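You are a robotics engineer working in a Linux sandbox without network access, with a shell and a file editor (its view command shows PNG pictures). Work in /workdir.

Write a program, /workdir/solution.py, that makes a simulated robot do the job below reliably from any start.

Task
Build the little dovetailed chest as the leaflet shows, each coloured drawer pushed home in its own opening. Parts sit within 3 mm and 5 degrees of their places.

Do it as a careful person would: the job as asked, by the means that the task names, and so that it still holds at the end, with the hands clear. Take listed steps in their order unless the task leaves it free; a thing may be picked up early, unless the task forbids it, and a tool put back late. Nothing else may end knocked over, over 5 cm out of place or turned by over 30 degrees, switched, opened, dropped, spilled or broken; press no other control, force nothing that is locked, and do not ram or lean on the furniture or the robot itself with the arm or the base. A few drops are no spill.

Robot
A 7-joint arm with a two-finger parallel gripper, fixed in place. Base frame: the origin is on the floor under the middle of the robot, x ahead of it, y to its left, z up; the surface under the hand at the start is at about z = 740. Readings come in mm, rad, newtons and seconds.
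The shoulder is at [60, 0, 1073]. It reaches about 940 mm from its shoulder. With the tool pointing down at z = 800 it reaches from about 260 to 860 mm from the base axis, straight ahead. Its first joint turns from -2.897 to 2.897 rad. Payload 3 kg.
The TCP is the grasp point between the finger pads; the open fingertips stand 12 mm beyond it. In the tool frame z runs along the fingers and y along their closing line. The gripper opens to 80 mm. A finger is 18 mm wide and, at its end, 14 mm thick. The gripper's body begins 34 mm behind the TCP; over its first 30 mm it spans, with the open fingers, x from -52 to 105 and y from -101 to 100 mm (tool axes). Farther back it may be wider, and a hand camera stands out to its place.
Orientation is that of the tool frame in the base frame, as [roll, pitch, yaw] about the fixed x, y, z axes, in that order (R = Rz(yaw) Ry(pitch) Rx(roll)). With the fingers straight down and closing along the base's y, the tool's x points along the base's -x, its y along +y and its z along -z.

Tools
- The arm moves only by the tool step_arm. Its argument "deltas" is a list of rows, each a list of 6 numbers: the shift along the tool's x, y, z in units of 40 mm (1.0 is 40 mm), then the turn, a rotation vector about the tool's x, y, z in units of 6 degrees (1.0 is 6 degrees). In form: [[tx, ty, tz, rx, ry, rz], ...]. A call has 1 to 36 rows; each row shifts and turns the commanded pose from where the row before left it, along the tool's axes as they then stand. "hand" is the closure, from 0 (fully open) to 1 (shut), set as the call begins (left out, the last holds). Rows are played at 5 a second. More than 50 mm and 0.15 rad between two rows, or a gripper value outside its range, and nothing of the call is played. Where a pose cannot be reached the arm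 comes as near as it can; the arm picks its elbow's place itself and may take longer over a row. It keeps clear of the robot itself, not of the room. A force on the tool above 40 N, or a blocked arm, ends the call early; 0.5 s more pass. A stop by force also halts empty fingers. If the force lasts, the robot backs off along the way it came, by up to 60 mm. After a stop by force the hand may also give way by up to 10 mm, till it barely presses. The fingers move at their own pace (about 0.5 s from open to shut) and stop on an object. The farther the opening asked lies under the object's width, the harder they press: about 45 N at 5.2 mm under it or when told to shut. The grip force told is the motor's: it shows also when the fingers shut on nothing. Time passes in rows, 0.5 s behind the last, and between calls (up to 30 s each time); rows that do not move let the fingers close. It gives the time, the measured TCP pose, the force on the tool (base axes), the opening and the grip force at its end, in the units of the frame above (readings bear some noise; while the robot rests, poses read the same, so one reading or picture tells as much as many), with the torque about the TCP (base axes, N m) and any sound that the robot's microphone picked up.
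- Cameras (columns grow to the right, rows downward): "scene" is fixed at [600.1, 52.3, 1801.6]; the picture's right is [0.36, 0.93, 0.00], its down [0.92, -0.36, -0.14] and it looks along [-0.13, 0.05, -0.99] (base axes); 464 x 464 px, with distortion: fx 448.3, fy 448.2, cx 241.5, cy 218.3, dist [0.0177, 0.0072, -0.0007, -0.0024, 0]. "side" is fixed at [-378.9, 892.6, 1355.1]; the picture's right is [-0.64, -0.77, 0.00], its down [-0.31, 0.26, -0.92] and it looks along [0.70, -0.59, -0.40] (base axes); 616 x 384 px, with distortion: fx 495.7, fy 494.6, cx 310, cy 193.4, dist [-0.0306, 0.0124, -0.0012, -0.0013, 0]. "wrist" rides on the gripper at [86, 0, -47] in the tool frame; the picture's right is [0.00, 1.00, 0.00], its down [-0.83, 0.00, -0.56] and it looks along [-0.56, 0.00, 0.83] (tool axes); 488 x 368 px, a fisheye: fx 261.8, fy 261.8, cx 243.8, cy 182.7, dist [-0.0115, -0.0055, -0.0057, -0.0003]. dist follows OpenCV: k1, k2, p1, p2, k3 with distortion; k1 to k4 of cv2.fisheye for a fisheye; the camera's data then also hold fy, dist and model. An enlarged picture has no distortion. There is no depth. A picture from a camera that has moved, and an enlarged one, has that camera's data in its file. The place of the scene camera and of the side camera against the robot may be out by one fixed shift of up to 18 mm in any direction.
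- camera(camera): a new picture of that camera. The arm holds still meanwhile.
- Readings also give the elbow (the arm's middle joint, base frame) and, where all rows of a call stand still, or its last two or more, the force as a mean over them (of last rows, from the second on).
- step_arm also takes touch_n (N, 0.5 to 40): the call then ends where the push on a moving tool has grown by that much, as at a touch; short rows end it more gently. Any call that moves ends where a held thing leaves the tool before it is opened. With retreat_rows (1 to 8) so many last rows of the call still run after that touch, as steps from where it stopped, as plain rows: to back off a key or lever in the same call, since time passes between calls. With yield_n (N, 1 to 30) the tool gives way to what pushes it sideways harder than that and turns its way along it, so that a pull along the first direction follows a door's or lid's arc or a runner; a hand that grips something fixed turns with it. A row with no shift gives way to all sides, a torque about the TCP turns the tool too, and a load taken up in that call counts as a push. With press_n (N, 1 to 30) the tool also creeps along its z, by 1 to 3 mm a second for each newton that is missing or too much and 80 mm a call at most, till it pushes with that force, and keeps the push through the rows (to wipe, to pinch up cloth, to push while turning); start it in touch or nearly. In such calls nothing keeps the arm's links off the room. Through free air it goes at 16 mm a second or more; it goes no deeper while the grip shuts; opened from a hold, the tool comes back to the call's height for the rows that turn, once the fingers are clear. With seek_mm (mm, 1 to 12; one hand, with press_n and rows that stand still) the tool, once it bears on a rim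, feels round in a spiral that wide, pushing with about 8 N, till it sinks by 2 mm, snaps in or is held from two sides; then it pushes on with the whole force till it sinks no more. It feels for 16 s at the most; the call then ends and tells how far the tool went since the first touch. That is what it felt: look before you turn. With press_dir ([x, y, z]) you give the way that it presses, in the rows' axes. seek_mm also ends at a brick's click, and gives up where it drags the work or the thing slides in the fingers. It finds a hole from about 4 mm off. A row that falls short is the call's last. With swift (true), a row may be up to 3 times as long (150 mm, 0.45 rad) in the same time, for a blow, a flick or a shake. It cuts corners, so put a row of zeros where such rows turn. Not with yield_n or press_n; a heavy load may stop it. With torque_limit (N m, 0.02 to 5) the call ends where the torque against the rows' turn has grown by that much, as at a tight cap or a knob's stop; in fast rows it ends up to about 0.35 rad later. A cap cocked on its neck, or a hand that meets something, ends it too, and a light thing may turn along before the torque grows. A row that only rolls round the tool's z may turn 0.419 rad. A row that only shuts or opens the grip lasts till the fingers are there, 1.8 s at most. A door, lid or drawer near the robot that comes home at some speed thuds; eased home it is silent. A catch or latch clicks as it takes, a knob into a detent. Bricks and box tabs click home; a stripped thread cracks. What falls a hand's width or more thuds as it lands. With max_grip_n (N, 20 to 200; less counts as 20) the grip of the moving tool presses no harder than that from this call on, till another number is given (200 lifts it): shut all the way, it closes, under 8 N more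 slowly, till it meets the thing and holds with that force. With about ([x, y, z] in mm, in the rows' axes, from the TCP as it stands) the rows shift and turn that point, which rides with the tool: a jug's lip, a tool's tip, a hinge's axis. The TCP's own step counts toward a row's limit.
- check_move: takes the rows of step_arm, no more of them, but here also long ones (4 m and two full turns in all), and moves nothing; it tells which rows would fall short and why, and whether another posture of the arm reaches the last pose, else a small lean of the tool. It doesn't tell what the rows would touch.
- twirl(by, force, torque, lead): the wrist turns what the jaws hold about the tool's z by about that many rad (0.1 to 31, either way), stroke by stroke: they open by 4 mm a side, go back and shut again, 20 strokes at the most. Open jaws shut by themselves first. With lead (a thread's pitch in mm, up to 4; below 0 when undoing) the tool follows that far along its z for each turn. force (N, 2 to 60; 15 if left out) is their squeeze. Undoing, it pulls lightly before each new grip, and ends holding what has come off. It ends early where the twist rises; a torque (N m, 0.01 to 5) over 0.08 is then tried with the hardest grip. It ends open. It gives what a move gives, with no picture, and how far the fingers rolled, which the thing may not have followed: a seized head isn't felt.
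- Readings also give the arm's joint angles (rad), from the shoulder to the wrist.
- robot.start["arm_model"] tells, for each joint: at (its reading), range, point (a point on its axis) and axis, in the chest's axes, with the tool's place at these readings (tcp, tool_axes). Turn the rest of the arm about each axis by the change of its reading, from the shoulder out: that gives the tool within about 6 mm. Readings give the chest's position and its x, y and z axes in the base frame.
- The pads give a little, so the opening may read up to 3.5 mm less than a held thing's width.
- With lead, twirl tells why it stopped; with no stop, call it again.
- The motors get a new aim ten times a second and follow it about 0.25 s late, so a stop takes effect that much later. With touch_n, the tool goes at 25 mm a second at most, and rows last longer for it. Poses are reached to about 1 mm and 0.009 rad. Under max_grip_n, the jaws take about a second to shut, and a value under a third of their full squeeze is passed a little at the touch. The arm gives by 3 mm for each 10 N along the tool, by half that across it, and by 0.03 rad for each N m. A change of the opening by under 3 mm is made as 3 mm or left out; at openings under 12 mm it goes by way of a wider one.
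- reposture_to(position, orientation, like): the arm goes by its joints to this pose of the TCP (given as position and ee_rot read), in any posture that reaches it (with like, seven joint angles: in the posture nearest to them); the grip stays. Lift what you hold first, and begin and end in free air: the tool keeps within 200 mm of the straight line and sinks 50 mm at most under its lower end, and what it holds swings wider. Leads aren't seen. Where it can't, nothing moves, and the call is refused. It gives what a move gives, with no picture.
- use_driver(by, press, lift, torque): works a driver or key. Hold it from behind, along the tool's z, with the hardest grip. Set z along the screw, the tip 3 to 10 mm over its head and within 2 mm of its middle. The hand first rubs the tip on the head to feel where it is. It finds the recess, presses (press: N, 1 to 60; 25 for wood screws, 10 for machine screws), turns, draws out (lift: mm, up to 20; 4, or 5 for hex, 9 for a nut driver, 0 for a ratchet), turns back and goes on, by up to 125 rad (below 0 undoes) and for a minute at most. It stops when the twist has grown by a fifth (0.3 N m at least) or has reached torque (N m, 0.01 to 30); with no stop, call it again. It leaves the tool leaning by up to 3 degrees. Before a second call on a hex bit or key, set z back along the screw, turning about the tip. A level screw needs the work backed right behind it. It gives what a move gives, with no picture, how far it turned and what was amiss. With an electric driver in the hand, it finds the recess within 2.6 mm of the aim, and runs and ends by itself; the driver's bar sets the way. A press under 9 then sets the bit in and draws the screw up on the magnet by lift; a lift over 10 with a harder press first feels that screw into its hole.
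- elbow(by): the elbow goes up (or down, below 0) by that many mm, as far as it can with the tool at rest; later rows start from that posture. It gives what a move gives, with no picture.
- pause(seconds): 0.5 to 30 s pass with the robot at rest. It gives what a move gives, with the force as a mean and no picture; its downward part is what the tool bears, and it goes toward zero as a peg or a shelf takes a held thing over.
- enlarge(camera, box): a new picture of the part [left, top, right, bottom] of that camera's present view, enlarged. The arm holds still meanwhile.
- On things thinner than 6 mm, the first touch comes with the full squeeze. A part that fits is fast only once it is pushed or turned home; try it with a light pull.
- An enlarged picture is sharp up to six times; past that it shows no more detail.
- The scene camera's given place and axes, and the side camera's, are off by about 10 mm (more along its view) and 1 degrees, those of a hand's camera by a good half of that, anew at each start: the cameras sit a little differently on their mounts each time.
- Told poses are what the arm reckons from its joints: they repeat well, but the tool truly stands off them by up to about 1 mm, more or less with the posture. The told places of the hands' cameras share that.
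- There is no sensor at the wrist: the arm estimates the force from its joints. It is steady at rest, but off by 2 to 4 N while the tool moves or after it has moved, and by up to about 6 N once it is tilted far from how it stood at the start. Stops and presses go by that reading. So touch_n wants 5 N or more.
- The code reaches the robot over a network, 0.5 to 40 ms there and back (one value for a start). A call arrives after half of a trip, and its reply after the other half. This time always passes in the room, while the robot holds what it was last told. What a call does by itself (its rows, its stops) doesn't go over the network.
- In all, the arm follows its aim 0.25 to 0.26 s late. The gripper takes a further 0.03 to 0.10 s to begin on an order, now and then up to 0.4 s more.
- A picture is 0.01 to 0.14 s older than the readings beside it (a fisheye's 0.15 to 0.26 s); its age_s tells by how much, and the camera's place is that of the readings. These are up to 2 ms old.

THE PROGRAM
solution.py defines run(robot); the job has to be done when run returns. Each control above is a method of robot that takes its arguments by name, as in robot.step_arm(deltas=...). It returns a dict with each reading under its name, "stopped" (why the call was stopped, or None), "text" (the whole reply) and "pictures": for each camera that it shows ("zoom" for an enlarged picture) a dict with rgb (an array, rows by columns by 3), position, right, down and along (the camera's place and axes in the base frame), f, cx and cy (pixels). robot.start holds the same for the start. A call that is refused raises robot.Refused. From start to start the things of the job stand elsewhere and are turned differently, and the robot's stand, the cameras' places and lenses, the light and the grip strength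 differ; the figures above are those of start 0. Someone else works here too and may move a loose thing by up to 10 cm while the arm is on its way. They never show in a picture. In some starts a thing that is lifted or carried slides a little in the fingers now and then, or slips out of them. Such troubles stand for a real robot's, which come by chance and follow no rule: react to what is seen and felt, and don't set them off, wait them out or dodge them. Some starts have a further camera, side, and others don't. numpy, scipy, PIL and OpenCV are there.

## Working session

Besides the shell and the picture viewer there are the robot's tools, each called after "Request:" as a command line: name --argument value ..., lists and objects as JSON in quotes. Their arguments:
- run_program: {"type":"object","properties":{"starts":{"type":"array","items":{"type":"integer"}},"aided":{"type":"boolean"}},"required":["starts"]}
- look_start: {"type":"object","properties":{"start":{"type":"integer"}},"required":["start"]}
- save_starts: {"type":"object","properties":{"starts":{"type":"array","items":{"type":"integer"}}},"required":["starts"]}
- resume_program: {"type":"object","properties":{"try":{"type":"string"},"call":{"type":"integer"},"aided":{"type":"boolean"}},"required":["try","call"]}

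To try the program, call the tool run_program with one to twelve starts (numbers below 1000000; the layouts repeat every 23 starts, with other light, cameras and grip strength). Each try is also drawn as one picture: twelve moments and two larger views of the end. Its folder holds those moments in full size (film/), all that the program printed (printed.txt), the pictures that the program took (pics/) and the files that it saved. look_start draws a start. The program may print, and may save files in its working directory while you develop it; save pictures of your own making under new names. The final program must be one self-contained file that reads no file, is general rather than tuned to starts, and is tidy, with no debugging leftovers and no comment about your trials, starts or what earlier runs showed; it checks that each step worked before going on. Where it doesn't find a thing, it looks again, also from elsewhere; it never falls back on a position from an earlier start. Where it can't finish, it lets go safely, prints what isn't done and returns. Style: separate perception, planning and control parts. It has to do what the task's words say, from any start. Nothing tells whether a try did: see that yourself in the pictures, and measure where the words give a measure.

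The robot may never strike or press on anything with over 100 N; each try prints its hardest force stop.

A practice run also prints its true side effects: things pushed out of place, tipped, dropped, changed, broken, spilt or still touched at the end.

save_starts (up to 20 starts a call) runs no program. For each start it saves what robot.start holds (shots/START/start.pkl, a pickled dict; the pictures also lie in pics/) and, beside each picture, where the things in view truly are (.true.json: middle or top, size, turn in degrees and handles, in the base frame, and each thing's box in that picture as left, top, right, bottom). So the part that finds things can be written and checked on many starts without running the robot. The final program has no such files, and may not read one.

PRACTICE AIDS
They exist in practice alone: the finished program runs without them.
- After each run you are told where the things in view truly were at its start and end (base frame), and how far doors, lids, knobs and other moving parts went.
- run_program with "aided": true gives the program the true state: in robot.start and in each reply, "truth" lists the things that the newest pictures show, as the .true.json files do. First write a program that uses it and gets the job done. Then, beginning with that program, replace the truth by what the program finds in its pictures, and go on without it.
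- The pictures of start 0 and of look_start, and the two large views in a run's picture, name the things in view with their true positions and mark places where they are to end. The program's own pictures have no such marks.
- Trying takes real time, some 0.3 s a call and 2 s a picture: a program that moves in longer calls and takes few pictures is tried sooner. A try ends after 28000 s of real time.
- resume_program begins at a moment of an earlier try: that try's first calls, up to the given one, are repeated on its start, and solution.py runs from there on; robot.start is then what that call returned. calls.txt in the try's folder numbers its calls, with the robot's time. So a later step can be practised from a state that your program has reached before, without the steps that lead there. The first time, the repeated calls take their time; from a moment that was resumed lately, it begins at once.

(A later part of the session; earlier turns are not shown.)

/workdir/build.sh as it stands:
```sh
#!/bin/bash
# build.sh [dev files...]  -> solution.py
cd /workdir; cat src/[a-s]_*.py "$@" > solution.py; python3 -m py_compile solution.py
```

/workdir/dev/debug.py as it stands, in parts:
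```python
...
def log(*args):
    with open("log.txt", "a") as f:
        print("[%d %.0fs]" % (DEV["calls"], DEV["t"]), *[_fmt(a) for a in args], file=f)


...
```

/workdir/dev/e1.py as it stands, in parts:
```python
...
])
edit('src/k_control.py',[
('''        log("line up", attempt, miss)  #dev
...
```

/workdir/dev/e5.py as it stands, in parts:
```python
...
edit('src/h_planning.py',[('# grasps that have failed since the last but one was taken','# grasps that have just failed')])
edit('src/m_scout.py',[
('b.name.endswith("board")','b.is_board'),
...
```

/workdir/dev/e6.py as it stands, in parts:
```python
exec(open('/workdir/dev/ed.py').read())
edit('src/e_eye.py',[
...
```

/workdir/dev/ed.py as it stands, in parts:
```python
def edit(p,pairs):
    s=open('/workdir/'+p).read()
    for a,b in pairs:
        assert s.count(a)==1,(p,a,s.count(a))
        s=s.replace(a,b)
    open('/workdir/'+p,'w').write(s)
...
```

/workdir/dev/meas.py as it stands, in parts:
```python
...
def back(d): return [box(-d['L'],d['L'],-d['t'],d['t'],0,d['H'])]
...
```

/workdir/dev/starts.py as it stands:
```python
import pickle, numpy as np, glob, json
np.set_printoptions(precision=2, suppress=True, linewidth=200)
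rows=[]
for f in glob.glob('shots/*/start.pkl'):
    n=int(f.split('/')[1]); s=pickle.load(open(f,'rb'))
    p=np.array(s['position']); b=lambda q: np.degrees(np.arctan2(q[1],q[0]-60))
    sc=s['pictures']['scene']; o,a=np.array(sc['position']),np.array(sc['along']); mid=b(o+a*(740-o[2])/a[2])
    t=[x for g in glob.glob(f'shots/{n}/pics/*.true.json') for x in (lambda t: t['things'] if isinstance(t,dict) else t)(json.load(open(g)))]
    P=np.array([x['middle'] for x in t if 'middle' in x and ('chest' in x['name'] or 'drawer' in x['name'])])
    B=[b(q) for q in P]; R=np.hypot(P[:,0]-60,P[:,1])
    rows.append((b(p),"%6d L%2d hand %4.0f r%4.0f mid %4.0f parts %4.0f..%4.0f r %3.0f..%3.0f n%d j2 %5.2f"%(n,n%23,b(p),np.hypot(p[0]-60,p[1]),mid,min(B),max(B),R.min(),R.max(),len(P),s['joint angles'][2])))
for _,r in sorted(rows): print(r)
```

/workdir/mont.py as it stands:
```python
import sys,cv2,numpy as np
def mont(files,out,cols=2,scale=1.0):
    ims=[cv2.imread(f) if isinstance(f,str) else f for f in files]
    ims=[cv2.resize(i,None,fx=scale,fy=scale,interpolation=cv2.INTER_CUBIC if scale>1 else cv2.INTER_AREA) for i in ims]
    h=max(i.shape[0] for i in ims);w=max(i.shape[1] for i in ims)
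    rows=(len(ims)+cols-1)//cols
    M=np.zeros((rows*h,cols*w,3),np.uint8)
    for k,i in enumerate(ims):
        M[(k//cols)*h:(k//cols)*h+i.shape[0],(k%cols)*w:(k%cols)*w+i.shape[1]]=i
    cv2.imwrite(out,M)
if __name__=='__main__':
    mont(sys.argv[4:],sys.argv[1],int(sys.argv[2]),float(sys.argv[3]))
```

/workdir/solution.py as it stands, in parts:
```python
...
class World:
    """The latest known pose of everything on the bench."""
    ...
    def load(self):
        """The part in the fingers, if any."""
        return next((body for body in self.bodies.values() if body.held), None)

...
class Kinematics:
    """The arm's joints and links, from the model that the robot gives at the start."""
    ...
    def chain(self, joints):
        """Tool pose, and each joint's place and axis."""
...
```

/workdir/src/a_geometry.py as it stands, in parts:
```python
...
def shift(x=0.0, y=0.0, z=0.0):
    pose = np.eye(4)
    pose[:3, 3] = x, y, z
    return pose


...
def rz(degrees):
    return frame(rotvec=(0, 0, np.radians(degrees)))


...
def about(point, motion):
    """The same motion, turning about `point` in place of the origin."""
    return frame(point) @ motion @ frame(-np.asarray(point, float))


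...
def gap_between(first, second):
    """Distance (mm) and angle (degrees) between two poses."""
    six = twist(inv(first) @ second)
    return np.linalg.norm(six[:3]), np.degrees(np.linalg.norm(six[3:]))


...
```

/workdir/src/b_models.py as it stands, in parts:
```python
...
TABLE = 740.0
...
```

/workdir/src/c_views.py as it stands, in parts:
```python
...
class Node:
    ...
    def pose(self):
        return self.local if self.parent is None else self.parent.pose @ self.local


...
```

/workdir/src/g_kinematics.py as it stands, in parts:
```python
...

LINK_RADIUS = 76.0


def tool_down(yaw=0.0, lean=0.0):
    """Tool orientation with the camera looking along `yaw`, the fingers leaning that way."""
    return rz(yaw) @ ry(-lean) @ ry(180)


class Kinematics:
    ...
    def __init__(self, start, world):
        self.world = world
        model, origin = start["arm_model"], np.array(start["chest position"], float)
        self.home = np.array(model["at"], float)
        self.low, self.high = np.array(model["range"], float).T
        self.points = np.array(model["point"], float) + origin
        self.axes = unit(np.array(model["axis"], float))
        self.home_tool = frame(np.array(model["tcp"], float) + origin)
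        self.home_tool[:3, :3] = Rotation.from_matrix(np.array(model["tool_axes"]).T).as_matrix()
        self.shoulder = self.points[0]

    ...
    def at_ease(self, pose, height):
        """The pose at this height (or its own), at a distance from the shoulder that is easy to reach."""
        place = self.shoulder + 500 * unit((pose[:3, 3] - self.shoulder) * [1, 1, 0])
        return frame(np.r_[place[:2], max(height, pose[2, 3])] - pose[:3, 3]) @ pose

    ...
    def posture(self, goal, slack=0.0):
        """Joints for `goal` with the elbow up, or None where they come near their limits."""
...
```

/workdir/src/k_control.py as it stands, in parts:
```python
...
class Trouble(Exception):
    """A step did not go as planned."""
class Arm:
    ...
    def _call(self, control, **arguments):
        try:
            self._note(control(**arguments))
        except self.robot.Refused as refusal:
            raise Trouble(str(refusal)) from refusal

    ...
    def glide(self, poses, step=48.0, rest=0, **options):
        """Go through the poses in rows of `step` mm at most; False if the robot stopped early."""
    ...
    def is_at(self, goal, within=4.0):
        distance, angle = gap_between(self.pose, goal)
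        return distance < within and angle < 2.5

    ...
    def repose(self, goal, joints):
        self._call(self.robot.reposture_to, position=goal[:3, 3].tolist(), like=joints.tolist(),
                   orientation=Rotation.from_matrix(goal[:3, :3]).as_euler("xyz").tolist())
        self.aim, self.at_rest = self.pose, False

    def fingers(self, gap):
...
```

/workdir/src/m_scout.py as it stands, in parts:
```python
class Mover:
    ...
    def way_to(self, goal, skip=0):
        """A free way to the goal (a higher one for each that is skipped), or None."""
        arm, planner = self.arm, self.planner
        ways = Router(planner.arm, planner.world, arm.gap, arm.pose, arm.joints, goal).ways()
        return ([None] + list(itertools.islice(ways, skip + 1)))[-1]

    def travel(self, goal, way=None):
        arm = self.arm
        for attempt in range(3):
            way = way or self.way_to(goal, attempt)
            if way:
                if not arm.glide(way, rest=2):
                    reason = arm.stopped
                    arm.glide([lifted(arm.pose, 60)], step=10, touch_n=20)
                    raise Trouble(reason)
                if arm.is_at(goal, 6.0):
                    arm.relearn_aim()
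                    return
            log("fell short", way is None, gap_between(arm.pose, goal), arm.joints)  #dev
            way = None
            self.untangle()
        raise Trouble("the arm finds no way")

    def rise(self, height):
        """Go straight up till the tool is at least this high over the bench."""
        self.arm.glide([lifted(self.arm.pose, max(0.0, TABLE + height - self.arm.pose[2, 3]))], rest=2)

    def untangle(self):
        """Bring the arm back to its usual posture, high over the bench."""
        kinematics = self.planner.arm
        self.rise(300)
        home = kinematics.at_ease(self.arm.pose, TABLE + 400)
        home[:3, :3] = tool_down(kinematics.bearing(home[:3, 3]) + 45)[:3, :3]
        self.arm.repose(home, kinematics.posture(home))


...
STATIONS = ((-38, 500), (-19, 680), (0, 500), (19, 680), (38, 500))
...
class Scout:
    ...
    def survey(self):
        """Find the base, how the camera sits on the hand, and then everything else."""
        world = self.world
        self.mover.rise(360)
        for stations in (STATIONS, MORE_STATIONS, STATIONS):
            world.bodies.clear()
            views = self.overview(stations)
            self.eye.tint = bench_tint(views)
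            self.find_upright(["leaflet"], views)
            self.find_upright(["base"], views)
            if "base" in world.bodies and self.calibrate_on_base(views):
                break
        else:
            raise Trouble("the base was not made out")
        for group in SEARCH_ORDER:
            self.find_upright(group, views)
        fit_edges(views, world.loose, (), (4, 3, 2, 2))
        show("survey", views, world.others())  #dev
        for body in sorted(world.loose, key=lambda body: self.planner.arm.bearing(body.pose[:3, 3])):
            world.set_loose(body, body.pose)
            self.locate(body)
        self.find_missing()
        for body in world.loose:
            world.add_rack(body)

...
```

```bash
cd /workdir && sed -i "s/'middle'/'centre'/g" dev/starts.py; python3 dev/starts.py | cut -c1-80
```

```text
    19 L19 hand  -36 r 435 mid    9 parts  -44..  59 r 373..663 n36 j2 -0.81
 80036 L19 hand  -30 r 419 mid   11 parts  -44..  59 r 373..663 n36 j2 -0.30
 80023 L 6 hand  -27 r 480 mid   16 parts  -29..  54 r 349..776 n36 j2 -0.89
 80010 L16 hand  -27 r 367 mid   14 parts  -29..  49 r 412..815 n36 j2 -0.06
     7 L 7 hand  -22 r 410 mid   15 parts  -29..  55 r 404..761 n36 j2 -0.37
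 80027 L10 hand  -21 r 445 mid  -10 parts  -67..  18 r 281..812 n39 j2 -0.55
 80017 L 0 hand  -16 r 431 mid   16 parts  -36..  56 r 406..709 n36 j2 -0.13
 80008 L14 hand  -12 r 405 mid   33 parts  -11..  63 r 263..803 n36 j2 -0.02
     6 L 6 hand  -11 r 487 mid   12 parts  -29..  54 r 349..804 n39 j2 -0.43
 80009 L15 hand   -4 r 491 mid   30 parts  -21..  57 r 346..777 n39 j2 -0.36
 80037 L20 hand   -1 r 490 mid   31 parts   -6..  60 r 298..827 n39 j2 -0.09
 80013 L19 hand    1 r 472 mid    8 parts  -44..  59 r 373..776 n39 j2  0.01
 80001 L 7 hand    5 r 425 mid   18 parts  -29..  55 r 404..785 n39 j2  0.01
 80040 L 0 hand    7 r 368 mid   16 parts  -36..  56 r 406..709 n36 j2  0.01
     0 L 0 hand   13 r 367 mid   15 parts  -36..  56 r 406..779 n39 j2  0.01
    15 L15 hand   14 r 352 mid   34 parts  -21..  57 r 346..757 n36 j2  0.01
     1 L 1 hand   16 r 379 mid   24 parts  -17..  58 r 331..756 n36 j2  0.02
    17 L17 hand   21 r 354 mid   42 parts  -14..  65 r 357..812 n36 j2 -0.06
 80033 L16 hand   21 r 480 mid   14 parts  -29..  49 r 412..815 n36 j2  0.00
    22 L22 hand   24 r 451 mid   74 parts   30.. 102 r 428..823 n36 j2  0.01
 80004 L10 hand   24 r 461 mid  -16 parts  -67..  18 r 281..808 n33 j2  0.02
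     2 L 2 hand   27 r 412 mid   77 parts   29.. 102 r 373..853 n36 j2  0.01
     9 L 9 hand   28 r 361 mid   58 parts   18..  87 r 503..849 n36 j2  0.04
    10 L10 hand   29 r 347 mid  -16 parts  -67..  18 r 281..808 n33 j2  0.02
 80003 L 9 hand   29 r 492 mid   56 parts   18..  87 r 503..849 n36 j2  0.00
     3 L 3 hand   30 r 458 mid   63 parts   15..  97 r 422..751 n36 j2  0.00
 80024 L 7 hand   33 r 433 mid   19 parts  -29..  55 r 404..761 n33 j2  0.01
    11 L11 hand   33 r 434 mid   66 parts   23..  93 r 466..837 n36 j2  0.03
 80034 L17 hand   34 r 411 mid   44 parts  -14..  65 r 357..812 n36 j2  0.01
 80031 L14 hand   35 r 453 mid   43 parts  -11..  63 r 263..803 n36 j2  0.02
 80026 L 9 hand   42 r 439 mid   59 parts   18..  87 r 503..849 n36 j2  0.01
    14 L14 hand   46 r 505 mid   36 parts  -11..  63 r 263..811 n39 j2  0.01
    12 L12 hand   47 r 483 mid   63 parts   25..  89 r 518..856 n36 j2  0.01
 80012 L18 hand   48 r 494 mid   62 parts   13..  92 r 426..802 n36 j2  0.00
    13 L13 hand   48 r 475 mid   60 parts   27..  96 r 478..847 n36 j2  0.00
    16 L16 hand   50 r 493 mid   13 parts  -29..  49 r 412..815 n33 j2  0.00
    20 L20 hand   52 r 499 mid   36 parts   -6..  60 r 298..827 n33 j2  0.00
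 80006 L12 hand   52 r 521 mid   62 parts   25..  89 r 518..856 n36 j2  0.01
 80029 L12 hand   55 r 487 mid   60 parts   25..  89 r 518..856 n36 j2  0.00
 80028 L11 hand   59 r 405 mid   64 parts   23..  93 r 466..837 n36 j2  0.02
 80032 L15 hand   60 r 527 mid   25 parts  -21..  57 r 346..757 n33 j2  0.02
 80019 L 2 hand   64 r 393 mid   66 parts   29.. 102 r 373..853 n36 j2  0.02
 80016 L22 hand   64 r 458 mid   76 parts   30.. 102 r 428..823 n36 j2  0.01
    18 L18 hand   65 r 445 mid   59 parts   13..  92 r 426..802 n36 j2  0.01
 80038 L21 hand   67 r 520 mid   74 parts   39..  97 r 381..905 n39 j2  0.01
 80035 L18 hand   69 r 481 mid   55 parts   13..  92 r 427..802 n36 j2  0.00
 80014 L20 hand   71 r 534 mid   38 parts   -6..  60 r 298..827 n33 j2  0.01
 80022 L 5 hand   71 r 509 mid   58 parts   20..  88 r 427..854 n36 j2  0.01
 80018 L 1 hand   75 r 411 mid   26 parts  -17..  58 r 331..756 n33 j2  0.01
 80011 L17 hand   76 r 436 mid   42 parts  -14..  65 r 357..812 n33 j2  0.00
 80030 L13 hand   76 r 427 mid   66 parts   27..  96 r 478..847 n33 j2  0.02
     4 L 4 hand   77 r 379 mid   69 parts   20.. 101 r 402..795 n33 j2  0.01
 80020 L 3 hand   79 r 381 mid   62 parts   15..  97 r 422..751 n33 j2  0.01
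 80025 L 8 hand   83 r 465 mid   60 parts   19..  92 r 439..780 n33 j2  0.16
 80021 L 4 hand   87 r 433 mid   67 parts   20.. 101 r 402..795 n33 j2  0.34
 80015 L21 hand   92 r 377 mid   70 parts   39..  97 r 381..829 n33 j2  0.41
 80005 L11 hand   94 r 414 mid   64 parts   23..  93 r 466..837 n33 j2  0.48
     8 L 8 hand   98 r 396 mid   54 parts   19..  92 r 439..780 n33 j2  0.66
 80002 L 8 hand   98 r 465 mid   58 parts   19..  92 r 439..780 n33 j2  0.78
     5 L 5 hand  100 r 471 mid   56 parts   20..  88 r 427..854 n33 j2  1.16
 80007 L13 hand  113 r 491 mid   70 parts   27..  96 r 478..847 n33 j2  0.57
 80039 L22 hand  113 r 506 mid   73 parts   30.. 102 r 428..823 n33 j2  0.51
    21 L21 hand  115 r 571 mid   72 parts   39..  97 r 381..829 n33 j2 -0.19
 70014 L 2 hand  119 r 419 mid   68 parts   29.. 102 r 373..853 n33 j2  0.94
```

```bash
cd /workdir && cat dev/ed.py && python3 - <<'E'
exec(open('dev/ed.py').read())
edit('src/m_scout.py',[
('''            way = way or self.way_to(goal, attempt)
            if way:
''','''            origin, way = arm.pose, way or self.way_to(goal, attempt)
            if way:
'''),
('''            way = None
            self.untangle()
        raise Trouble("the arm finds no way")
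''','''            if not self.untangle() and way:
                # The arm is caught against the robot itself, so it backs out the way that it came.
                passed = np.argmin([max(gap_between(arm.pose, pose)) for pose in way])
                arm.glide([origin, *way[:passed]][::-1], rest=2)
                self.untangle()
            way = None
        raise Trouble("the arm finds no way")
'''),
('''        """Bring the arm back to its usual posture, high over the bench."""
        kinematics = self.planner.arm
        self.rise(300)
        home = kinematics.at_ease(self.arm.pose, TABLE + 400)
        home[:3, :3] = tool_down(kinematics.bearing(home[:3, 3]) + 45)[:3, :3]
        self.arm.repose(home, kinematics.posture(home))
''','''        """Bring the arm to its usual posture, high over the bench; False if it finds no way there."""
        arm, kinematics = self.arm, self.planner.arm
        self.rise(300)
        bearing = kinematics.bearing(arm.pose[:3, 3])
        easy = np.clip(bearing, -EASY_SWING, EASY_SWING)
        arm.glide([about(kinematics.shoulder, rz(turn)) @ arm.pose for turn in np.linspace(0, easy - bearing, 8)])
        home = kinematics.at_ease(arm.pose, TABLE + 400)
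        home[:3, :3] = tool_down(easy + 45)[:3, :3]
        joints = kinematics.posture(home)
        return joints is not None and arm.repose(home, joints)
'''),
('''        self.mover.rise(360)
        for stations in (STATIONS, MORE''','''        self.mover.untangle()
        for stations in (STATIONS, MORE'''),
])
edit('src/k_control.py',[
('''        self._call(self.robot.reposture_to, position=goal[:3, 3].tolist(), like=joints.tolist(),
                   orientation=Rotation.from_matrix(goal[:3, :3]).as_euler("xyz").tolist())
        self.aim, self.at_rest = self.pose, False
''','''        """Go to the goal in the posture of these joints; False if the robot finds no way."""
        with suppress(Trouble):
            self._call(self.robot.reposture_to, position=goal[:3, 3].tolist(), like=joints.tolist(),
                       orientation=Rotation.from_matrix(goal[:3, :3]).as_euler("xyz").tolist())
        self.aim, self.at_rest = self.pose, False
        return self.is_at(goal, 6.0)
'''),
])
edit('src/g_kinematics.py',[
('''LINK_RADIUS = 76.0
''','''LINK_RADIUS = 76.0
# A post stands behind the arm: how far to either side the arm may swing, and how far with ease.
FULL_SWING, EASY_SWING = 117.0, 75.0
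'''),
('''        self.points = np.array(model["point"]''','''        self.low[0], self.high[0] = np.radians([-FULL_SWING, FULL_SWING])
        self.points = np.array(model["point"]'''),
])
E
grep -n "SLACK" src/*.py | head -5
cat > dev/s_elbow.py <<'E'

def SCRIPT(b):
    robot, arm, kin, sc = b.arm.robot, b.arm, b.planner.arm, b.scout
    def tail():
        return " | ".join(l for l in arm.text.splitlines()[8:] if not l.startswith(("chest", "joints allow")))
    def station(bearing, reach=500):
        return shift(*sc.shoulder[:2], 0) @ rz(bearing) @ shift(reach, 0, TABLE + 405) @ tool_down(0, -15)
    if "truth" in robot.start:
        b.mover.rise(360)
        b.mover.travel(station(sc.middle + 38)); log("there", arm.joints, tail())
        return
    log("untangle", b.mover.untangle(), arm.joints, tail())
    sign = np.sign(kin.bearing(arm.pose[:3, 3]))
    b.mover.travel(station(60 * sign))
    for bearing in range(90, 135, 4):
        arm.glide([station(bearing * sign)])
        if not arm.is_at(station(bearing * sign)) or abs(arm.joints[2]) > 0.15: break
    log("bearing", bearing, arm.joints, tail())
E
./build.sh dev/debug.py dev/s_elbow.py
```

```text
def edit(p,pairs):
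    s=open('/workdir/'+p).read()
    for a,b in pairs:
        assert s.count(a)==1,(p,a,s.count(a))
        s=s.replace(a,b)
    open('/workdir/'+p,'w').write(s)
def between(p,a,b,new):
    s=open('/workdir/'+p).read();i=s.index(a);j=s.index(b,i) if b else len(s)
    open('/workdir/'+p,'w').write(s[:i]+new+s[j:])
src/h_planning.py:14:SLACK = 0.07
src/h_planning.py:647:        joints, margin = self.joints, min(0.0, self.arm.margin(self.joints)) - SLACK
src/h_planning.py:686:        final = arm.posture(goal, SLACK)
```

Request:
run_program --starts '[70014]' --aided true

```text
start 70014: the program ran to its end; ended at 33 s after 25 calls; force stops 0; side effects: none; picture: runs/057_start70014/film.png
truly, at the start (base frame, mm): chest base middle [271.0, 528.0, 753.0], turned -109.0 degrees; chest side middle [53.0, 853.0, 803.0], turned 139.0 degrees; chest side middle [101.0, 811.0, 803.0], turned -41.0 degrees; chest back panel middle [29.0, 751.0, 791.0], turned -41.0 degrees; chest divider middle [62.0, 606.0, 772.0], turned -41.0 degrees; chest shelf middle [-96.0, 736.0, 772.0], turned 1.0 degrees; chest top middle [195.0, 768.0, 768.0], turned 51.0 degrees; red brad drawer middle [586.0, 364.0, 769.0], turned -60.0 degrees; yellow brad drawer middle [331.0, 256.0, 765.0], turned -11.0 degrees; blue brad drawer middle [396.0, 189.0, 765.0], turned -56.0 degrees; green brad drawer middle [411.0, 460.0, 766.0], turned -122.0 degrees
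truly, at the end (base frame, mm): chest base middle [271.0, 528.0, 753.0], turned -109.0 degrees; chest side middle [53.0, 853.0, 803.0], turned 139.0 degrees; chest side middle [101.0, 811.0, 803.0], turned -41.0 degrees; chest back panel middle [29.0, 751.0, 791.0], turned -41.0 degrees; chest divider middle [62.0, 606.0, 772.0], turned -41.0 degrees; chest shelf middle [-96.0, 736.0, 772.0], turned 1.0 degrees; chest top middle [195.0, 768.0, 768.0], turned 51.0 degrees; red brad drawer middle [586.0, 364.0, 769.0], turned -60.0 degrees; yellow brad drawer middle [331.0, 256.0, 765.0], turned -11.0 degrees; blue brad drawer middle [396.0, 189.0, 765.0], turned -56.0 degrees; green brad drawer middle [411.0, 460.0, 766.0], turned -122.0 degrees
<run_path>.Trouble: the arm finds no way
```

```bash
cd /workdir && cat $(ls -d runs/*_start70014 | tail -1)/log.txt | cut -c1-300 | head -20; sed -i 's/if "truth" in robot.start:/if False:/' dev/s_elbow.py; ./build.sh dev/debug.py dev/s_elbow.py
```

```text
[2 8s] fell short False (8.39 4.05) [-0.1  -1.27  1.12  1.78  0.97  2.11 -0.74]
[10 19s] fell short False (163.82 81.60) [ 0.48 -1.24  0.77  2.18  0.93  1.94  0.75]
[18 27s] fell short False (164.46 82.92) [ 0.46 -1.26  0.77  2.17  0.93  1.97  0.76]
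[25 33s] Traceback (most recent call last):
  File "solution.py", line 3158, in run
    SCRIPT(b) if SCRIPT else b.build()
    ~~~~~~^^^
  File "solution.py", line 3172, in SCRIPT
    b.mover.travel(station(sc.middle + 38)); log("there", arm.joints, tail())
    ~~~~~~~~~~~~~~^^^^^^^^^^^^^^^^^^^^^^^^^
  File "solution.py", line 2190, in travel
    raise Trouble("the arm finds no way")
<run_path>.Trouble: the arm finds no way

[25 33s] cpu 0.26 MB 101
```

Request:
run_program --starts '[70014,80039,5,80023]' --aided true

```text
start 70014: the program ran to its end; ended at 23 s after 27 calls; force stops 0; side effects: none; picture: runs/058_start70014/film.png
truly, at the start (base frame, mm): chest base middle [271.0, 528.0, 753.0], turned -109.0 degrees; chest side middle [53.0, 853.0, 803.0], turned 139.0 degrees; chest side middle [101.0, 811.0, 803.0], turned -41.0 degrees; chest back panel middle [29.0, 751.0, 791.0], turned -41.0 degrees; chest divider middle [62.0, 606.0, 772.0], turned -41.0 degrees; chest shelf middle [-96.0, 736.0, 772.0], turned 1.0 degrees; chest top middle [195.0, 768.0, 768.0], turned 51.0 degrees; red brad drawer middle [586.0, 364.0, 769.0], turned -60.0 degrees; yellow brad drawer middle [331.0, 256.0, 765.0], turned -11.0 degrees; blue brad drawer middle [396.0, 189.0, 765.0], turned -56.0 degrees; green brad drawer middle [411.0, 460.0, 766.0], turned -122.0 degrees
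truly, at the end (base frame, mm): chest base middle [271.0, 528.0, 753.0], turned -109.0 degrees; chest side middle [53.0, 853.0, 803.0], turned 139.0 degrees; chest side middle [101.0, 811.0, 803.0], turned -41.0 degrees; chest back panel middle [29.0, 751.0, 791.0], turned -41.0 degrees; chest divider middle [62.0, 606.0, 772.0], turned -41.0 degrees; chest shelf middle [-96.0, 736.0, 772.0], turned 1.0 degrees; chest top middle [195.0, 768.0, 768.0], turned 51.0 degrees; red brad drawer middle [586.0, 364.0, 769.0], turned -60.0 degrees; yellow brad drawer middle [331.0, 256.0, 765.0], turned -11.0 degrees; blue brad drawer middle [396.0, 189.0, 765.0], turned -56.0 degrees; green brad drawer middle [411.0, 460.0, 766.0], turned -122.0 degrees
<run_path>.Trouble: the arm finds no way

start 80039: the program ran to its end; ended at 19 s after 10 calls; force stops 0; side effects: none; picture: runs/058_start80039/film.png
truly, at the start (base frame, mm): chest base middle [302.0, 538.0, 753.0], turned 73.0 degrees; chest side middle [14.0, 822.0, 803.0], turned 143.0 degrees; chest side middle [65.0, 784.0, 803.0], turned -37.0 degrees; chest back panel middle [-3.0, 719.0, 791.0], turned -37.0 degrees; chest divider middle [39.0, 577.0, 772.0], turned -37.0 degrees; chest shelf middle [-79.0, 638.0, 772.0], turned 152.0 degrees; chest top middle [189.0, 741.0, 768.0], turned 57.0 degrees; red brad drawer middle [601.0, 309.0, 765.0], turned -45.0 degrees; yellow brad drawer middle [346.0, 319.0, 769.0], turned 43.0 degrees; blue brad drawer middle [419.0, 239.0, 769.0], turned -48.0 degrees; green brad drawer middle [454.0, 421.0, 769.0], turned 6.0 degrees; carcase board middle [34.0, 694.0, 751.0], turned -37.0 degrees
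truly, at the end (base frame, mm): chest base middle [302.0, 538.0, 753.0], turned 73.0 degrees; chest side middle [14.0, 822.0, 803.0], turned 143.0 degrees; chest side middle [65.0, 784.0, 803.0], turned -37.0 degrees; chest back panel middle [-3.0, 719.0, 791.0], turned -37.0 degrees; chest divider middle [39.0, 577.0, 772.0], turned -37.0 degrees; chest shelf middle [-79.0, 638.0, 772.0], turned 152.0 degrees; chest top middle [189.0, 741.0, 768.0], turned 57.0 degrees; red brad drawer middle [601.0, 309.0, 765.0], turned -45.0 degrees; yellow brad drawer middle [346.0, 319.0, 769.0], turned 43.0 degrees; blue brad drawer middle [419.0, 239.0, 769.0], turned -48.0 degrees; green brad drawer middle [454.0, 421.0, 769.0], turned 6.0 degrees

start 5: the program ran to its end; ended at 17 s after 10 calls; force stops 0; side effects: none; picture: runs/058_start5/film.png
truly, at the start (base frame, mm): chest base middle [417.0, 553.0, 753.0], turned -48.0 degrees; chest side middle [216.0, 840.0, 803.0], turned 118.0 degrees; chest side middle [246.0, 783.0, 803.0], turned -62.0 degrees; chest back panel middle [158.0, 753.0, 791.0], turned -62.0 degrees; chest divider middle [138.0, 606.0, 772.0], turned -62.0 degrees; chest shelf middle [81.0, 711.0, 772.0], turned -62.0 degrees; chest top middle [266.0, 683.0, 768.0], turned 28.0 degrees; red brad drawer middle [623.0, 345.0, 769.0], turned -164.0 degrees; yellow brad drawer middle [381.0, 282.0, 766.0], turned -153.0 degrees; blue brad drawer middle [515.0, 167.0, 767.0], turned -69.0 degrees; green brad drawer middle [510.0, 442.0, 769.0], turned -18.0 degrees; carcase board middle [181.0, 714.0, 751.0], turned -62.0 degrees
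truly, at the end (base frame, mm): chest base middle [417.0, 553.0, 753.0], turned -48.0 degrees; chest side middle [216.0, 840.0, 803.0], turned 118.0 degrees; chest side middle [246.0, 783.0, 803.0], turned -62.0 degrees; chest back panel middle [158.0, 753.0, 791.0], turned -62.0 degrees; chest divider middle [138.0, 606.0, 772.0], turned -62.0 degrees; chest shelf middle [81.0, 711.0, 772.0], turned -62.0 degrees; chest top middle [266.0, 683.0, 768.0], turned 28.0 degrees; red brad drawer middle [623.0, 345.0, 769.0], turned -164.0 degrees; yellow brad drawer middle [381.0, 282.0, 766.0], turned -153.0 degrees; blue brad drawer middle [515.0, 167.0, 767.0], turned -69.0 degrees; green brad drawer middle [510.0, 442.0, 769.0], turned -18.0 degrees

start 80023: the program ran to its end; ended at 14 s after 10 calls; force stops 0; side effects: none; picture: runs/058_start80023/film.png
truly, at the start (base frame, mm): chest base middle [650.0, 104.0, 753.0], turned -12.0 degrees; chest side middle [621.0, 536.0, 803.0], turned 95.0 degrees; chest side middle [626.0, 472.0, 803.0], turned -85.0 degrees; chest back panel middle [533.0, 480.0, 791.0], turned -85.0 degrees; chest divider middle [455.0, 353.0, 772.0], turned -85.0 degrees; chest shelf middle [422.0, 491.0, 772.0], turned -95.0 degrees; chest top middle [655.0, 364.0, 768.0], turned -72.0 degrees; red brad drawer middle [659.0, -177.0, 769.0], turned -141.0 degrees; yellow brad drawer middle [398.0, -85.0, 769.0], turned 154.0 degrees; blue brad drawer middle [436.0, -206.0, 769.0], turned -92.0 degrees; green brad drawer middle [590.0, -46.0, 769.0], turned -137.0 degrees; drawer board middle [522.0, -122.0, 745.0], turned -82.0 degrees
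truly, at the end (base frame, mm): chest base middle [650.0, 104.0, 753.0], turned -12.0 degrees; chest side middle [621.0, 536.0, 803.0], turned 95.0 degrees; chest side middle [626.0, 472.0, 803.0], turned -85.0 degrees; chest back panel middle [533.0, 480.0, 791.0], turned -85.0 degrees; chest divider middle [455.0, 353.0, 772.0], turned -85.0 degrees; chest shelf middle [422.0, 491.0, 772.0], turned -95.0 degrees; chest top middle [655.0, 364.0, 768.0], turned -72.0 degrees; red brad drawer middle [659.0, -177.0, 769.0], turned -141.0 degrees; yellow brad drawer middle [398.0, -85.0, 769.0], turned 154.0 degrees; blue brad drawer middle [436.0, -206.0, 769.0], turned -92.0 degrees; green brad drawer middle [590.0, -46.0, 769.0], turned -137.0 degrees
```

```bash
cd /workdir && for d in $(ls -d runs/* | tail -4); do echo $d; cut -c1-300 $d/log.txt | head -8; done
```

```text
runs/058_start5
[3 7s] untangle True [ 1.23 -0.18  0.07  2.1   0.02  1.23 -0.8 ] elbow: [61.9, 23.9, 1399.1]
[5 12s] bearing 90 [ 1.27 -0.02  0.3   1.86  0.    1.57 -0.  ] elbow: [57.7, 77.1, 1390.0]
[10 17s] cpu 0.07 MB 102
runs/058_start70014
[3 3s] untangle False [ 0.3  -1.43  1.08  2.36  1.11  1.8   1.19] elbow: [-255.0, -23.0, 1155.0] | out of reach, approached as far as the arm can: row 3 (row 3: the arm would meet the robot's body; short by 12.0 mm and 0.035 rad)
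[4 4s] fell short False (391.69 62.11) [ 0.3  -1.39  0.96  2.3   1.06  1.87  1.03]
[12 11s] fell short False (391.63 62.18) [ 0.31 -1.39  0.96  2.31  1.07  1.87  1.03]
[20 18s] fell short False (391.77 62.64) [ 0.3  -1.39  0.96  2.3   1.06  1.88  1.03]
[27 23s] Traceback (most recent call last):
  File "solution.py", line 3158, in run
    SCRIPT(b) if SCRIPT else b.build()
    ~~~~~~^^^
runs/058_start80023
[3 4s] untangle True [-0.47 -0.18 -0.01  2.1   0.    1.23 -0.78] elbow: [81.1, -10.9, 1399.1]
[5 10s] bearing 90 [-1.   -0.02 -0.57  1.85 -0.01  1.56 -0.  ] elbow: [56.9, -76.9, 1390.0]
[10 14s] cpu 0.07 MB 102
runs/058_start80039
[3 9s] untangle True [ 1.26 -0.19  0.04  2.1   0.01  1.23 -0.79] elbow: [63.0, 21.9, 1399.0]
[5 14s] bearing 90 [ 1.29 -0.02  0.28  1.86 -0.    1.56  0.  ] elbow: [58.1, 77.1, 1390.1]
[10 19s] cpu 0.07 MB 102
```

```bash
cd /workdir && cat > /tmp/a.py <<'E'
import pickle,glob
exec(open('solution.py').read())
s=pickle.load(open('shots/70014/start.pkl','rb'))
k=Kinematics(s,World())
for j in ([1.01,-0.7,0.94,2.44,0.59,1.22,1.6],[0.94,-0.74,0.88,2.29,0.62,1.43,1.21],[0.32,-1.21,0.96,2.07,1.,1.99,0.35],[0.03,-1.33,0.97,1.92,1.08,2.19,-0.24],[-0.1,-1.26,1.12,1.78,0.98,2.11,-0.73],[0.3,-1.43,1.08,2.36,1.11,1.8,1.19],[0.3,-1.39,0.96,2.3,1.06,1.87,1.03],[0.48,-1.24,0.77,2.18,0.93,1.94,0.75],[1.93,-0.01,0.11,1.83,0.02,1.57,-0.02]):
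    t,p,a=k.chain(np.array(j)); print(j, p[2].round(),p[3].round(),p[4].round(),p[6].round(),t[:3,3].round())
for n in (5,8,21,80002,80007,80039,80005,80015,80021,19,80023):
    s=pickle.load(open(f'shots/{n}/start.pkl','rb')); t,p,a=k.chain(np.array(s['joint angles'])); print(n, np.array(s['joint angles']),p[2].round(),p[3].round(),p[4].round(),p[6].round(),t[:3,3].round())
E
python3 /tmp/a.py; grep -l "129.75 14.37" runs/*/log.txt; python3 mont.py v/m.png 2 1.3 shots/70014/pics/000_side.png runs/052_start70014/pics/010_side.png shots/70014/pics/000_wrist.png $(ls runs/058_start70014/film/* | tail -3)
```

```text
[1.01, -0.7, 0.94, 2.44, 0.59, 1.22, 1.6] [ -48. -172. 1315.] [ -85. -105. 1346.] [-141.  278. 1281.] [-143.  366. 1174.] [-144.  367. 1074.]
[0.94, -0.74, 0.88, 2.29, 0.62, 1.43, 1.21] [ -66. -172. 1306.] [ -94. -103. 1342.] [-137.  287. 1348.] [-142.  373. 1240.] [-149.  371. 1140.]
[0.32, -1.21, 0.96, 2.07, 1.0, 1.99, 0.35] [-221.  -93. 1185.] [-226.  -24. 1229.] [-152.  326. 1392.] [-131.  399. 1276.] [-141.  391. 1177.]
[0.03, -1.33, 0.97, 1.92, 1.08, 2.19, -0.24] [-247.   -9. 1148.] [-238.   59. 1194.] [-143.  383. 1395.] [-107.  442. 1274.] [-114.  427. 1176.]
[-0.1, -1.26, 1.12, 1.78, 0.98, 2.11, -0.73] [-239.   30. 1170.] [-221.  103. 1204.] [-135.  449. 1367.] [ -85.  498. 1247.] [ -81.  475. 1150.]
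[0.3, -1.43, 1.08, 2.36, 1.11, 1.8, 1.19] [-239.  -92. 1117.] [-255.  -21. 1156.] [-117.  325. 1279.] [ -69.  399. 1173.] [ -68.  399. 1073.]
[0.3, -1.39, 0.96, 2.3, 1.06, 1.87, 1.03] [-237.  -92. 1130.] [-249.  -25. 1176.] [-115.  309. 1334.] [ -73.  387. 1228.] [ -77.  391. 1128.]
[0.48, -1.24, 0.77, 2.18, 0.93, 1.94, 0.75] [-205. -138. 1176.] [-214.  -78. 1232.] [-128.  251. 1428.] [-108.  339. 1323.] [-120.  345. 1224.]
[1.93, -0.01, 0.11, 1.83, 0.02, 1.57, -0.02] [  61.   -3. 1389.] [  24.   71. 1390.] [-154.  421. 1375.] [-182.  472. 1250.] [-173.  450. 1153.]
5 [ 0.57 -0.33  1.16  2.41  0.39  0.91  1.46] [ -26.  -55. 1372.] [ -40.   25. 1383.] [ -34.  376. 1207.] [ -24.  464. 1100.] [ -24.  463. 1000.]
8 [ 1.05 -0.45  0.66  2.64  0.35  0.9   1.44] [  -9. -119. 1358.] [ -23.  -43. 1386.] [  -4.  306. 1206.] [   7.  393. 1099.] [  7. 393. 999.]
21 [ 2.2   0.06 -0.19  1.95  0.01  1.13  2.  ] [  49.   16. 1388.] [  14.   90. 1384.] [-148.  437. 1294.] [-185.  517. 1187.] [-185.  517. 1087.]
80002 [ 0.86 -0.38  0.78  2.29  0.29  1.14  1.48] [ -16.  -89. 1367.] [ -25.  -10. 1388.] [ -15.  372. 1300.] [  -7.  460. 1193.] [  -7.  460. 1093.]
80007 [ 1.37 -0.18  0.57  2.27  0.12  1.03  1.87] [  48.  -57. 1384.] [  18.   19. 1396.] [-101.  370. 1268.] [-128.  454. 1161.] [-128.  454. 1061.]
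80039 [ 1.45 -0.16  0.51  2.18  0.09  1.1   1.92] [  54.  -50. 1385.] [  23.   26. 1397.] [-112.  381. 1296.] [-142.  464. 1190.] [-142.  464. 1090.]
80005 [ 1.13 -0.44  0.48  2.51  0.23  1.04  1.46] [   3. -122. 1359.] [  -4.  -46. 1390.] [  19.  326. 1264.] [  29.  413. 1157.] [  29.  413. 1057.]
80015 [ 1.17 -0.53  0.41  2.65  0.25  1.    1.4 ] [  -2. -148. 1346.] [  -7.  -75. 1384.] [  35.  290. 1243.] [  50.  376. 1136.] [  50.  376. 1036.]
80021 [ 1.16 -0.34  0.34  2.48  0.13  0.99  1.41] [  19.  -95. 1371.] [  23.  -17. 1397.] [  70.  346. 1254.] [  84.  433. 1147.] [  84.  433. 1047.]
19 [ 0.2  -0.38 -0.81  2.5  -0.34  0.93 -0.37] [ -55.  -23. 1367.] [   9.  -71. 1388.] [ 331. -224. 1222.] [ 413. -255. 1115.] [ 413. -255. 1015.]
80023 [ 0.44 -0.26 -0.89  2.34 -0.24  0.98 -0.29] [ -14.  -35. 1378.] [  58.  -72. 1392.] [ 402. -195. 1246.] [ 486. -220. 1139.] [ 486. -220. 1039.]
runs/035_start21/log.txt
```

View /workdir/v/m.png

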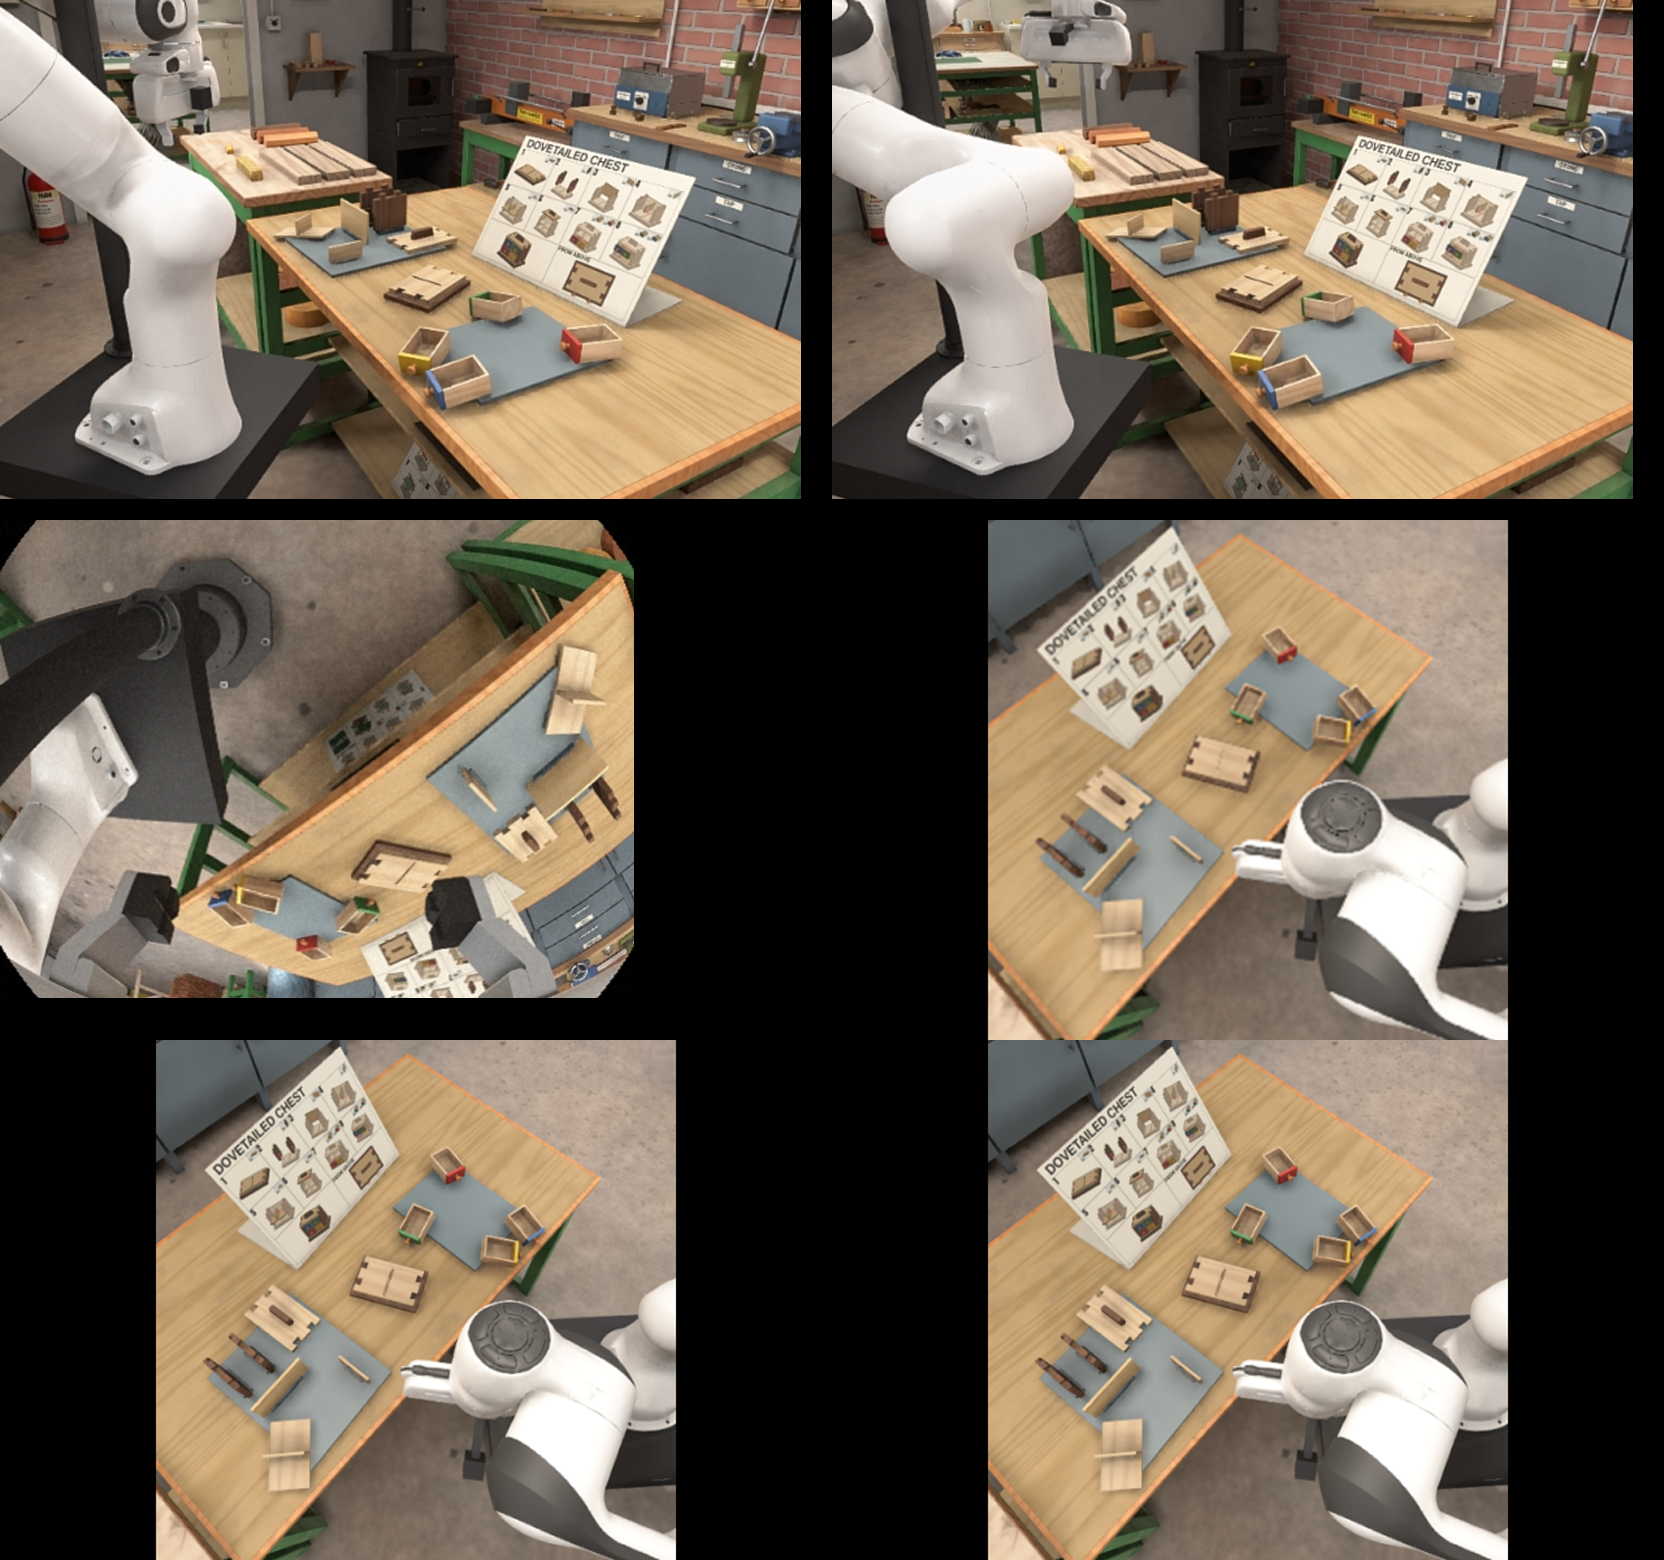

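```bash
cd /workdir
cat > dev/s_elbow.py <<'E'

def SCRIPT(b):
    robot, arm, kin, sc = b.arm.robot, b.arm, b.planner.arm, b.scout
    def tail():
        return " | ".join(l for l in arm.text.splitlines()[8:] if not l.startswith(("chest", "joints allow")))
    log("untangle", b.mover.untangle(), arm.joints, tail())
    start = arm.pose
    bearing = kin.bearing(start[:3, 3])
    wide = kin.at_ease(start, TABLE + 450)
    arm.glide([wide]); log("wide", arm.joints, tail())
    for turn in np.linspace(0, 185 - bearing, 9)[1:]:
        arm.glide([about(kin.shoulder, rz(turn)) @ wide]); log("round", bearing + turn, arm.joints, arm.force, tail())
    for swing in (2.8, 1.0):
        j = np.array([swing, -0.9, 0, 1.7, 0, 2.34, 0])
        log("fold", arm.repose(kin.chain(j)[0], j), arm.joints, arm.pose[:3, 3], arm.force, tail())
    log("untangle", b.mover.untangle(), arm.joints, arm.pose[:3, 3], tail())
E
./build.sh dev/debug.py dev/s_elbow.py
```

```text
(no output)
```

Request:
run_program --starts '[70014]' --aided true

```text
start 70014: the program ran to its end; ended at 30 s after 22 calls; force stops 0; side effects: none; picture: runs/059_start70014/film.png
truly, at the start (base frame, mm): chest base middle [271.0, 528.0, 753.0], turned -109.0 degrees; chest side middle [53.0, 853.0, 803.0], turned 139.0 degrees; chest side middle [101.0, 811.0, 803.0], turned -41.0 degrees; chest back panel middle [29.0, 751.0, 791.0], turned -41.0 degrees; chest divider middle [62.0, 606.0, 772.0], turned -41.0 degrees; chest shelf middle [-96.0, 736.0, 772.0], turned 1.0 degrees; chest top middle [195.0, 768.0, 768.0], turned 51.0 degrees; red brad drawer middle [586.0, 364.0, 769.0], turned -60.0 degrees; yellow brad drawer middle [331.0, 256.0, 765.0], turned -11.0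 degrees; blue brad drawer middle [396.0, 189.0, 765.0], turned -56.0 degrees; green brad drawer middle [411.0, 460.0, 766.0], turned -122.0 degrees
truly, at the end (base frame, mm): chest base middle [271.0, 528.0, 753.0], turned -109.0 degrees; chest side middle [53.0, 853.0, 803.0], turned 139.0 degrees; chest side middle [101.0, 811.0, 803.0], turned -41.0 degrees; chest back panel middle [29.0, 751.0, 791.0], turned -41.0 degrees; chest divider middle [62.0, 606.0, 772.0], turned -41.0 degrees; chest shelf middle [-96.0, 736.0, 772.0], turned 1.0 degrees; chest top middle [195.0, 768.0, 768.0], turned 51.0 degrees; red brad drawer middle [586.0, 364.0, 769.0], turned -60.0 degrees; yellow brad drawer middle [331.0, 256.0, 765.0], turned -11.0 degrees; blue brad drawer middle [396.0, 189.0, 765.0], turned -56.0 degrees; green brad drawer middle [411.0, 460.0, 766.0], turned -122.0 degrees
```

```bash
cd /workdir && cat $(ls -d runs/*_start70014 | tail -1)/log.txt | cut -c1-260 | head -20
```

```text
[3 3s] untangle False [ 0.3  -1.43  1.08  2.36  1.11  1.81  1.19] elbow: [-255.0, -22.0, 1155.0] | out of reach, approached as far as the arm can: row 3 (row 3: the arm would meet the robot's body; short by 12.0 mm and 0.035 rad)
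[4 5s] wide [-0.03 -1.33  0.98  1.87  1.12  2.04  1.25] elbow: [-234.1, 77.1, 1193.1]
[5 6s] round 117.81 [ 0.12 -1.37  0.96  1.87  1.15  2.07  1.24] [ 0.  -0.2 -1.6] elbow: [-246.0, 32.1, 1184.3]
[6 7s] round 127.41 [ 0.26 -1.41  0.94  1.87  1.18  2.1   1.23] [ 1.2  1.2 -1.3] elbow: [-250.1, -12.9, 1174.0]
[7 8s] round 137.01 [ 0.41 -1.43  0.93  1.87  1.19  2.13  1.22] [ 1.5 -0.5 -0.3] elbow: [-247.0, -61.1, 1168.0]
[8 8s] round 146.60 [ 0.55 -1.46  0.9   1.87  1.22  2.16  1.2 ] [ 1.4  0.4 -0.4] elbow: [-237.0, -106.2, 1158.1]
[9 10s] round 156.20 [ 0.72 -1.45  0.91  1.86  1.22  2.15  1.21] [ 0.5  0.2 -0.5] elbow: [-214.0, -155.1, 1161.0]
[10 10s] round 165.80 [ 0.9  -1.44  0.92  1.87  1.21  2.15  1.21] [ 0.7 -0.4 -0.4] elbow: [-181.9, -200.1, 1163.9]
[11 12s] round 175.40 [ 1.04 -1.48  0.9   1.86  1.23  2.18  1.19] [ 0.5  1.  -0.9] elbow: [-152.0, -234.0, 1155.0]
[12 13s] round 185.00 [ 1.22 -1.46  0.91  1.87  1.22  2.15  1.2 ] [ 0.5  0.  -0.8] elbow: [-106.1, -268.0, 1159.9]
[13 17s] fold True [ 2.69 -0.9   0.02  1.7   0.02  2.34 -0.08] [ -44.1   36.7 1454.3] [ 1.5 -0.5 -1.3] elbow: [236.0, -87.0, 1334.1]
[14 20s] fold True [ 0.96 -0.9   0.    1.7   0.01  2.34 -0.02] [ 119.5   92.8 1454.3] [-0.4 -0.5 -2.1] elbow: [-51.9, -160.9, 1334.0]
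[17 25s] untangle True [ 0.98  0.31  0.04  0.56 -0.02  2.28 -0.78] [ 328.7  421.4 1454.2] elbow: [153.9, 147.1, 1349.0]
[22 30s] cpu 0.14 MB 102
```

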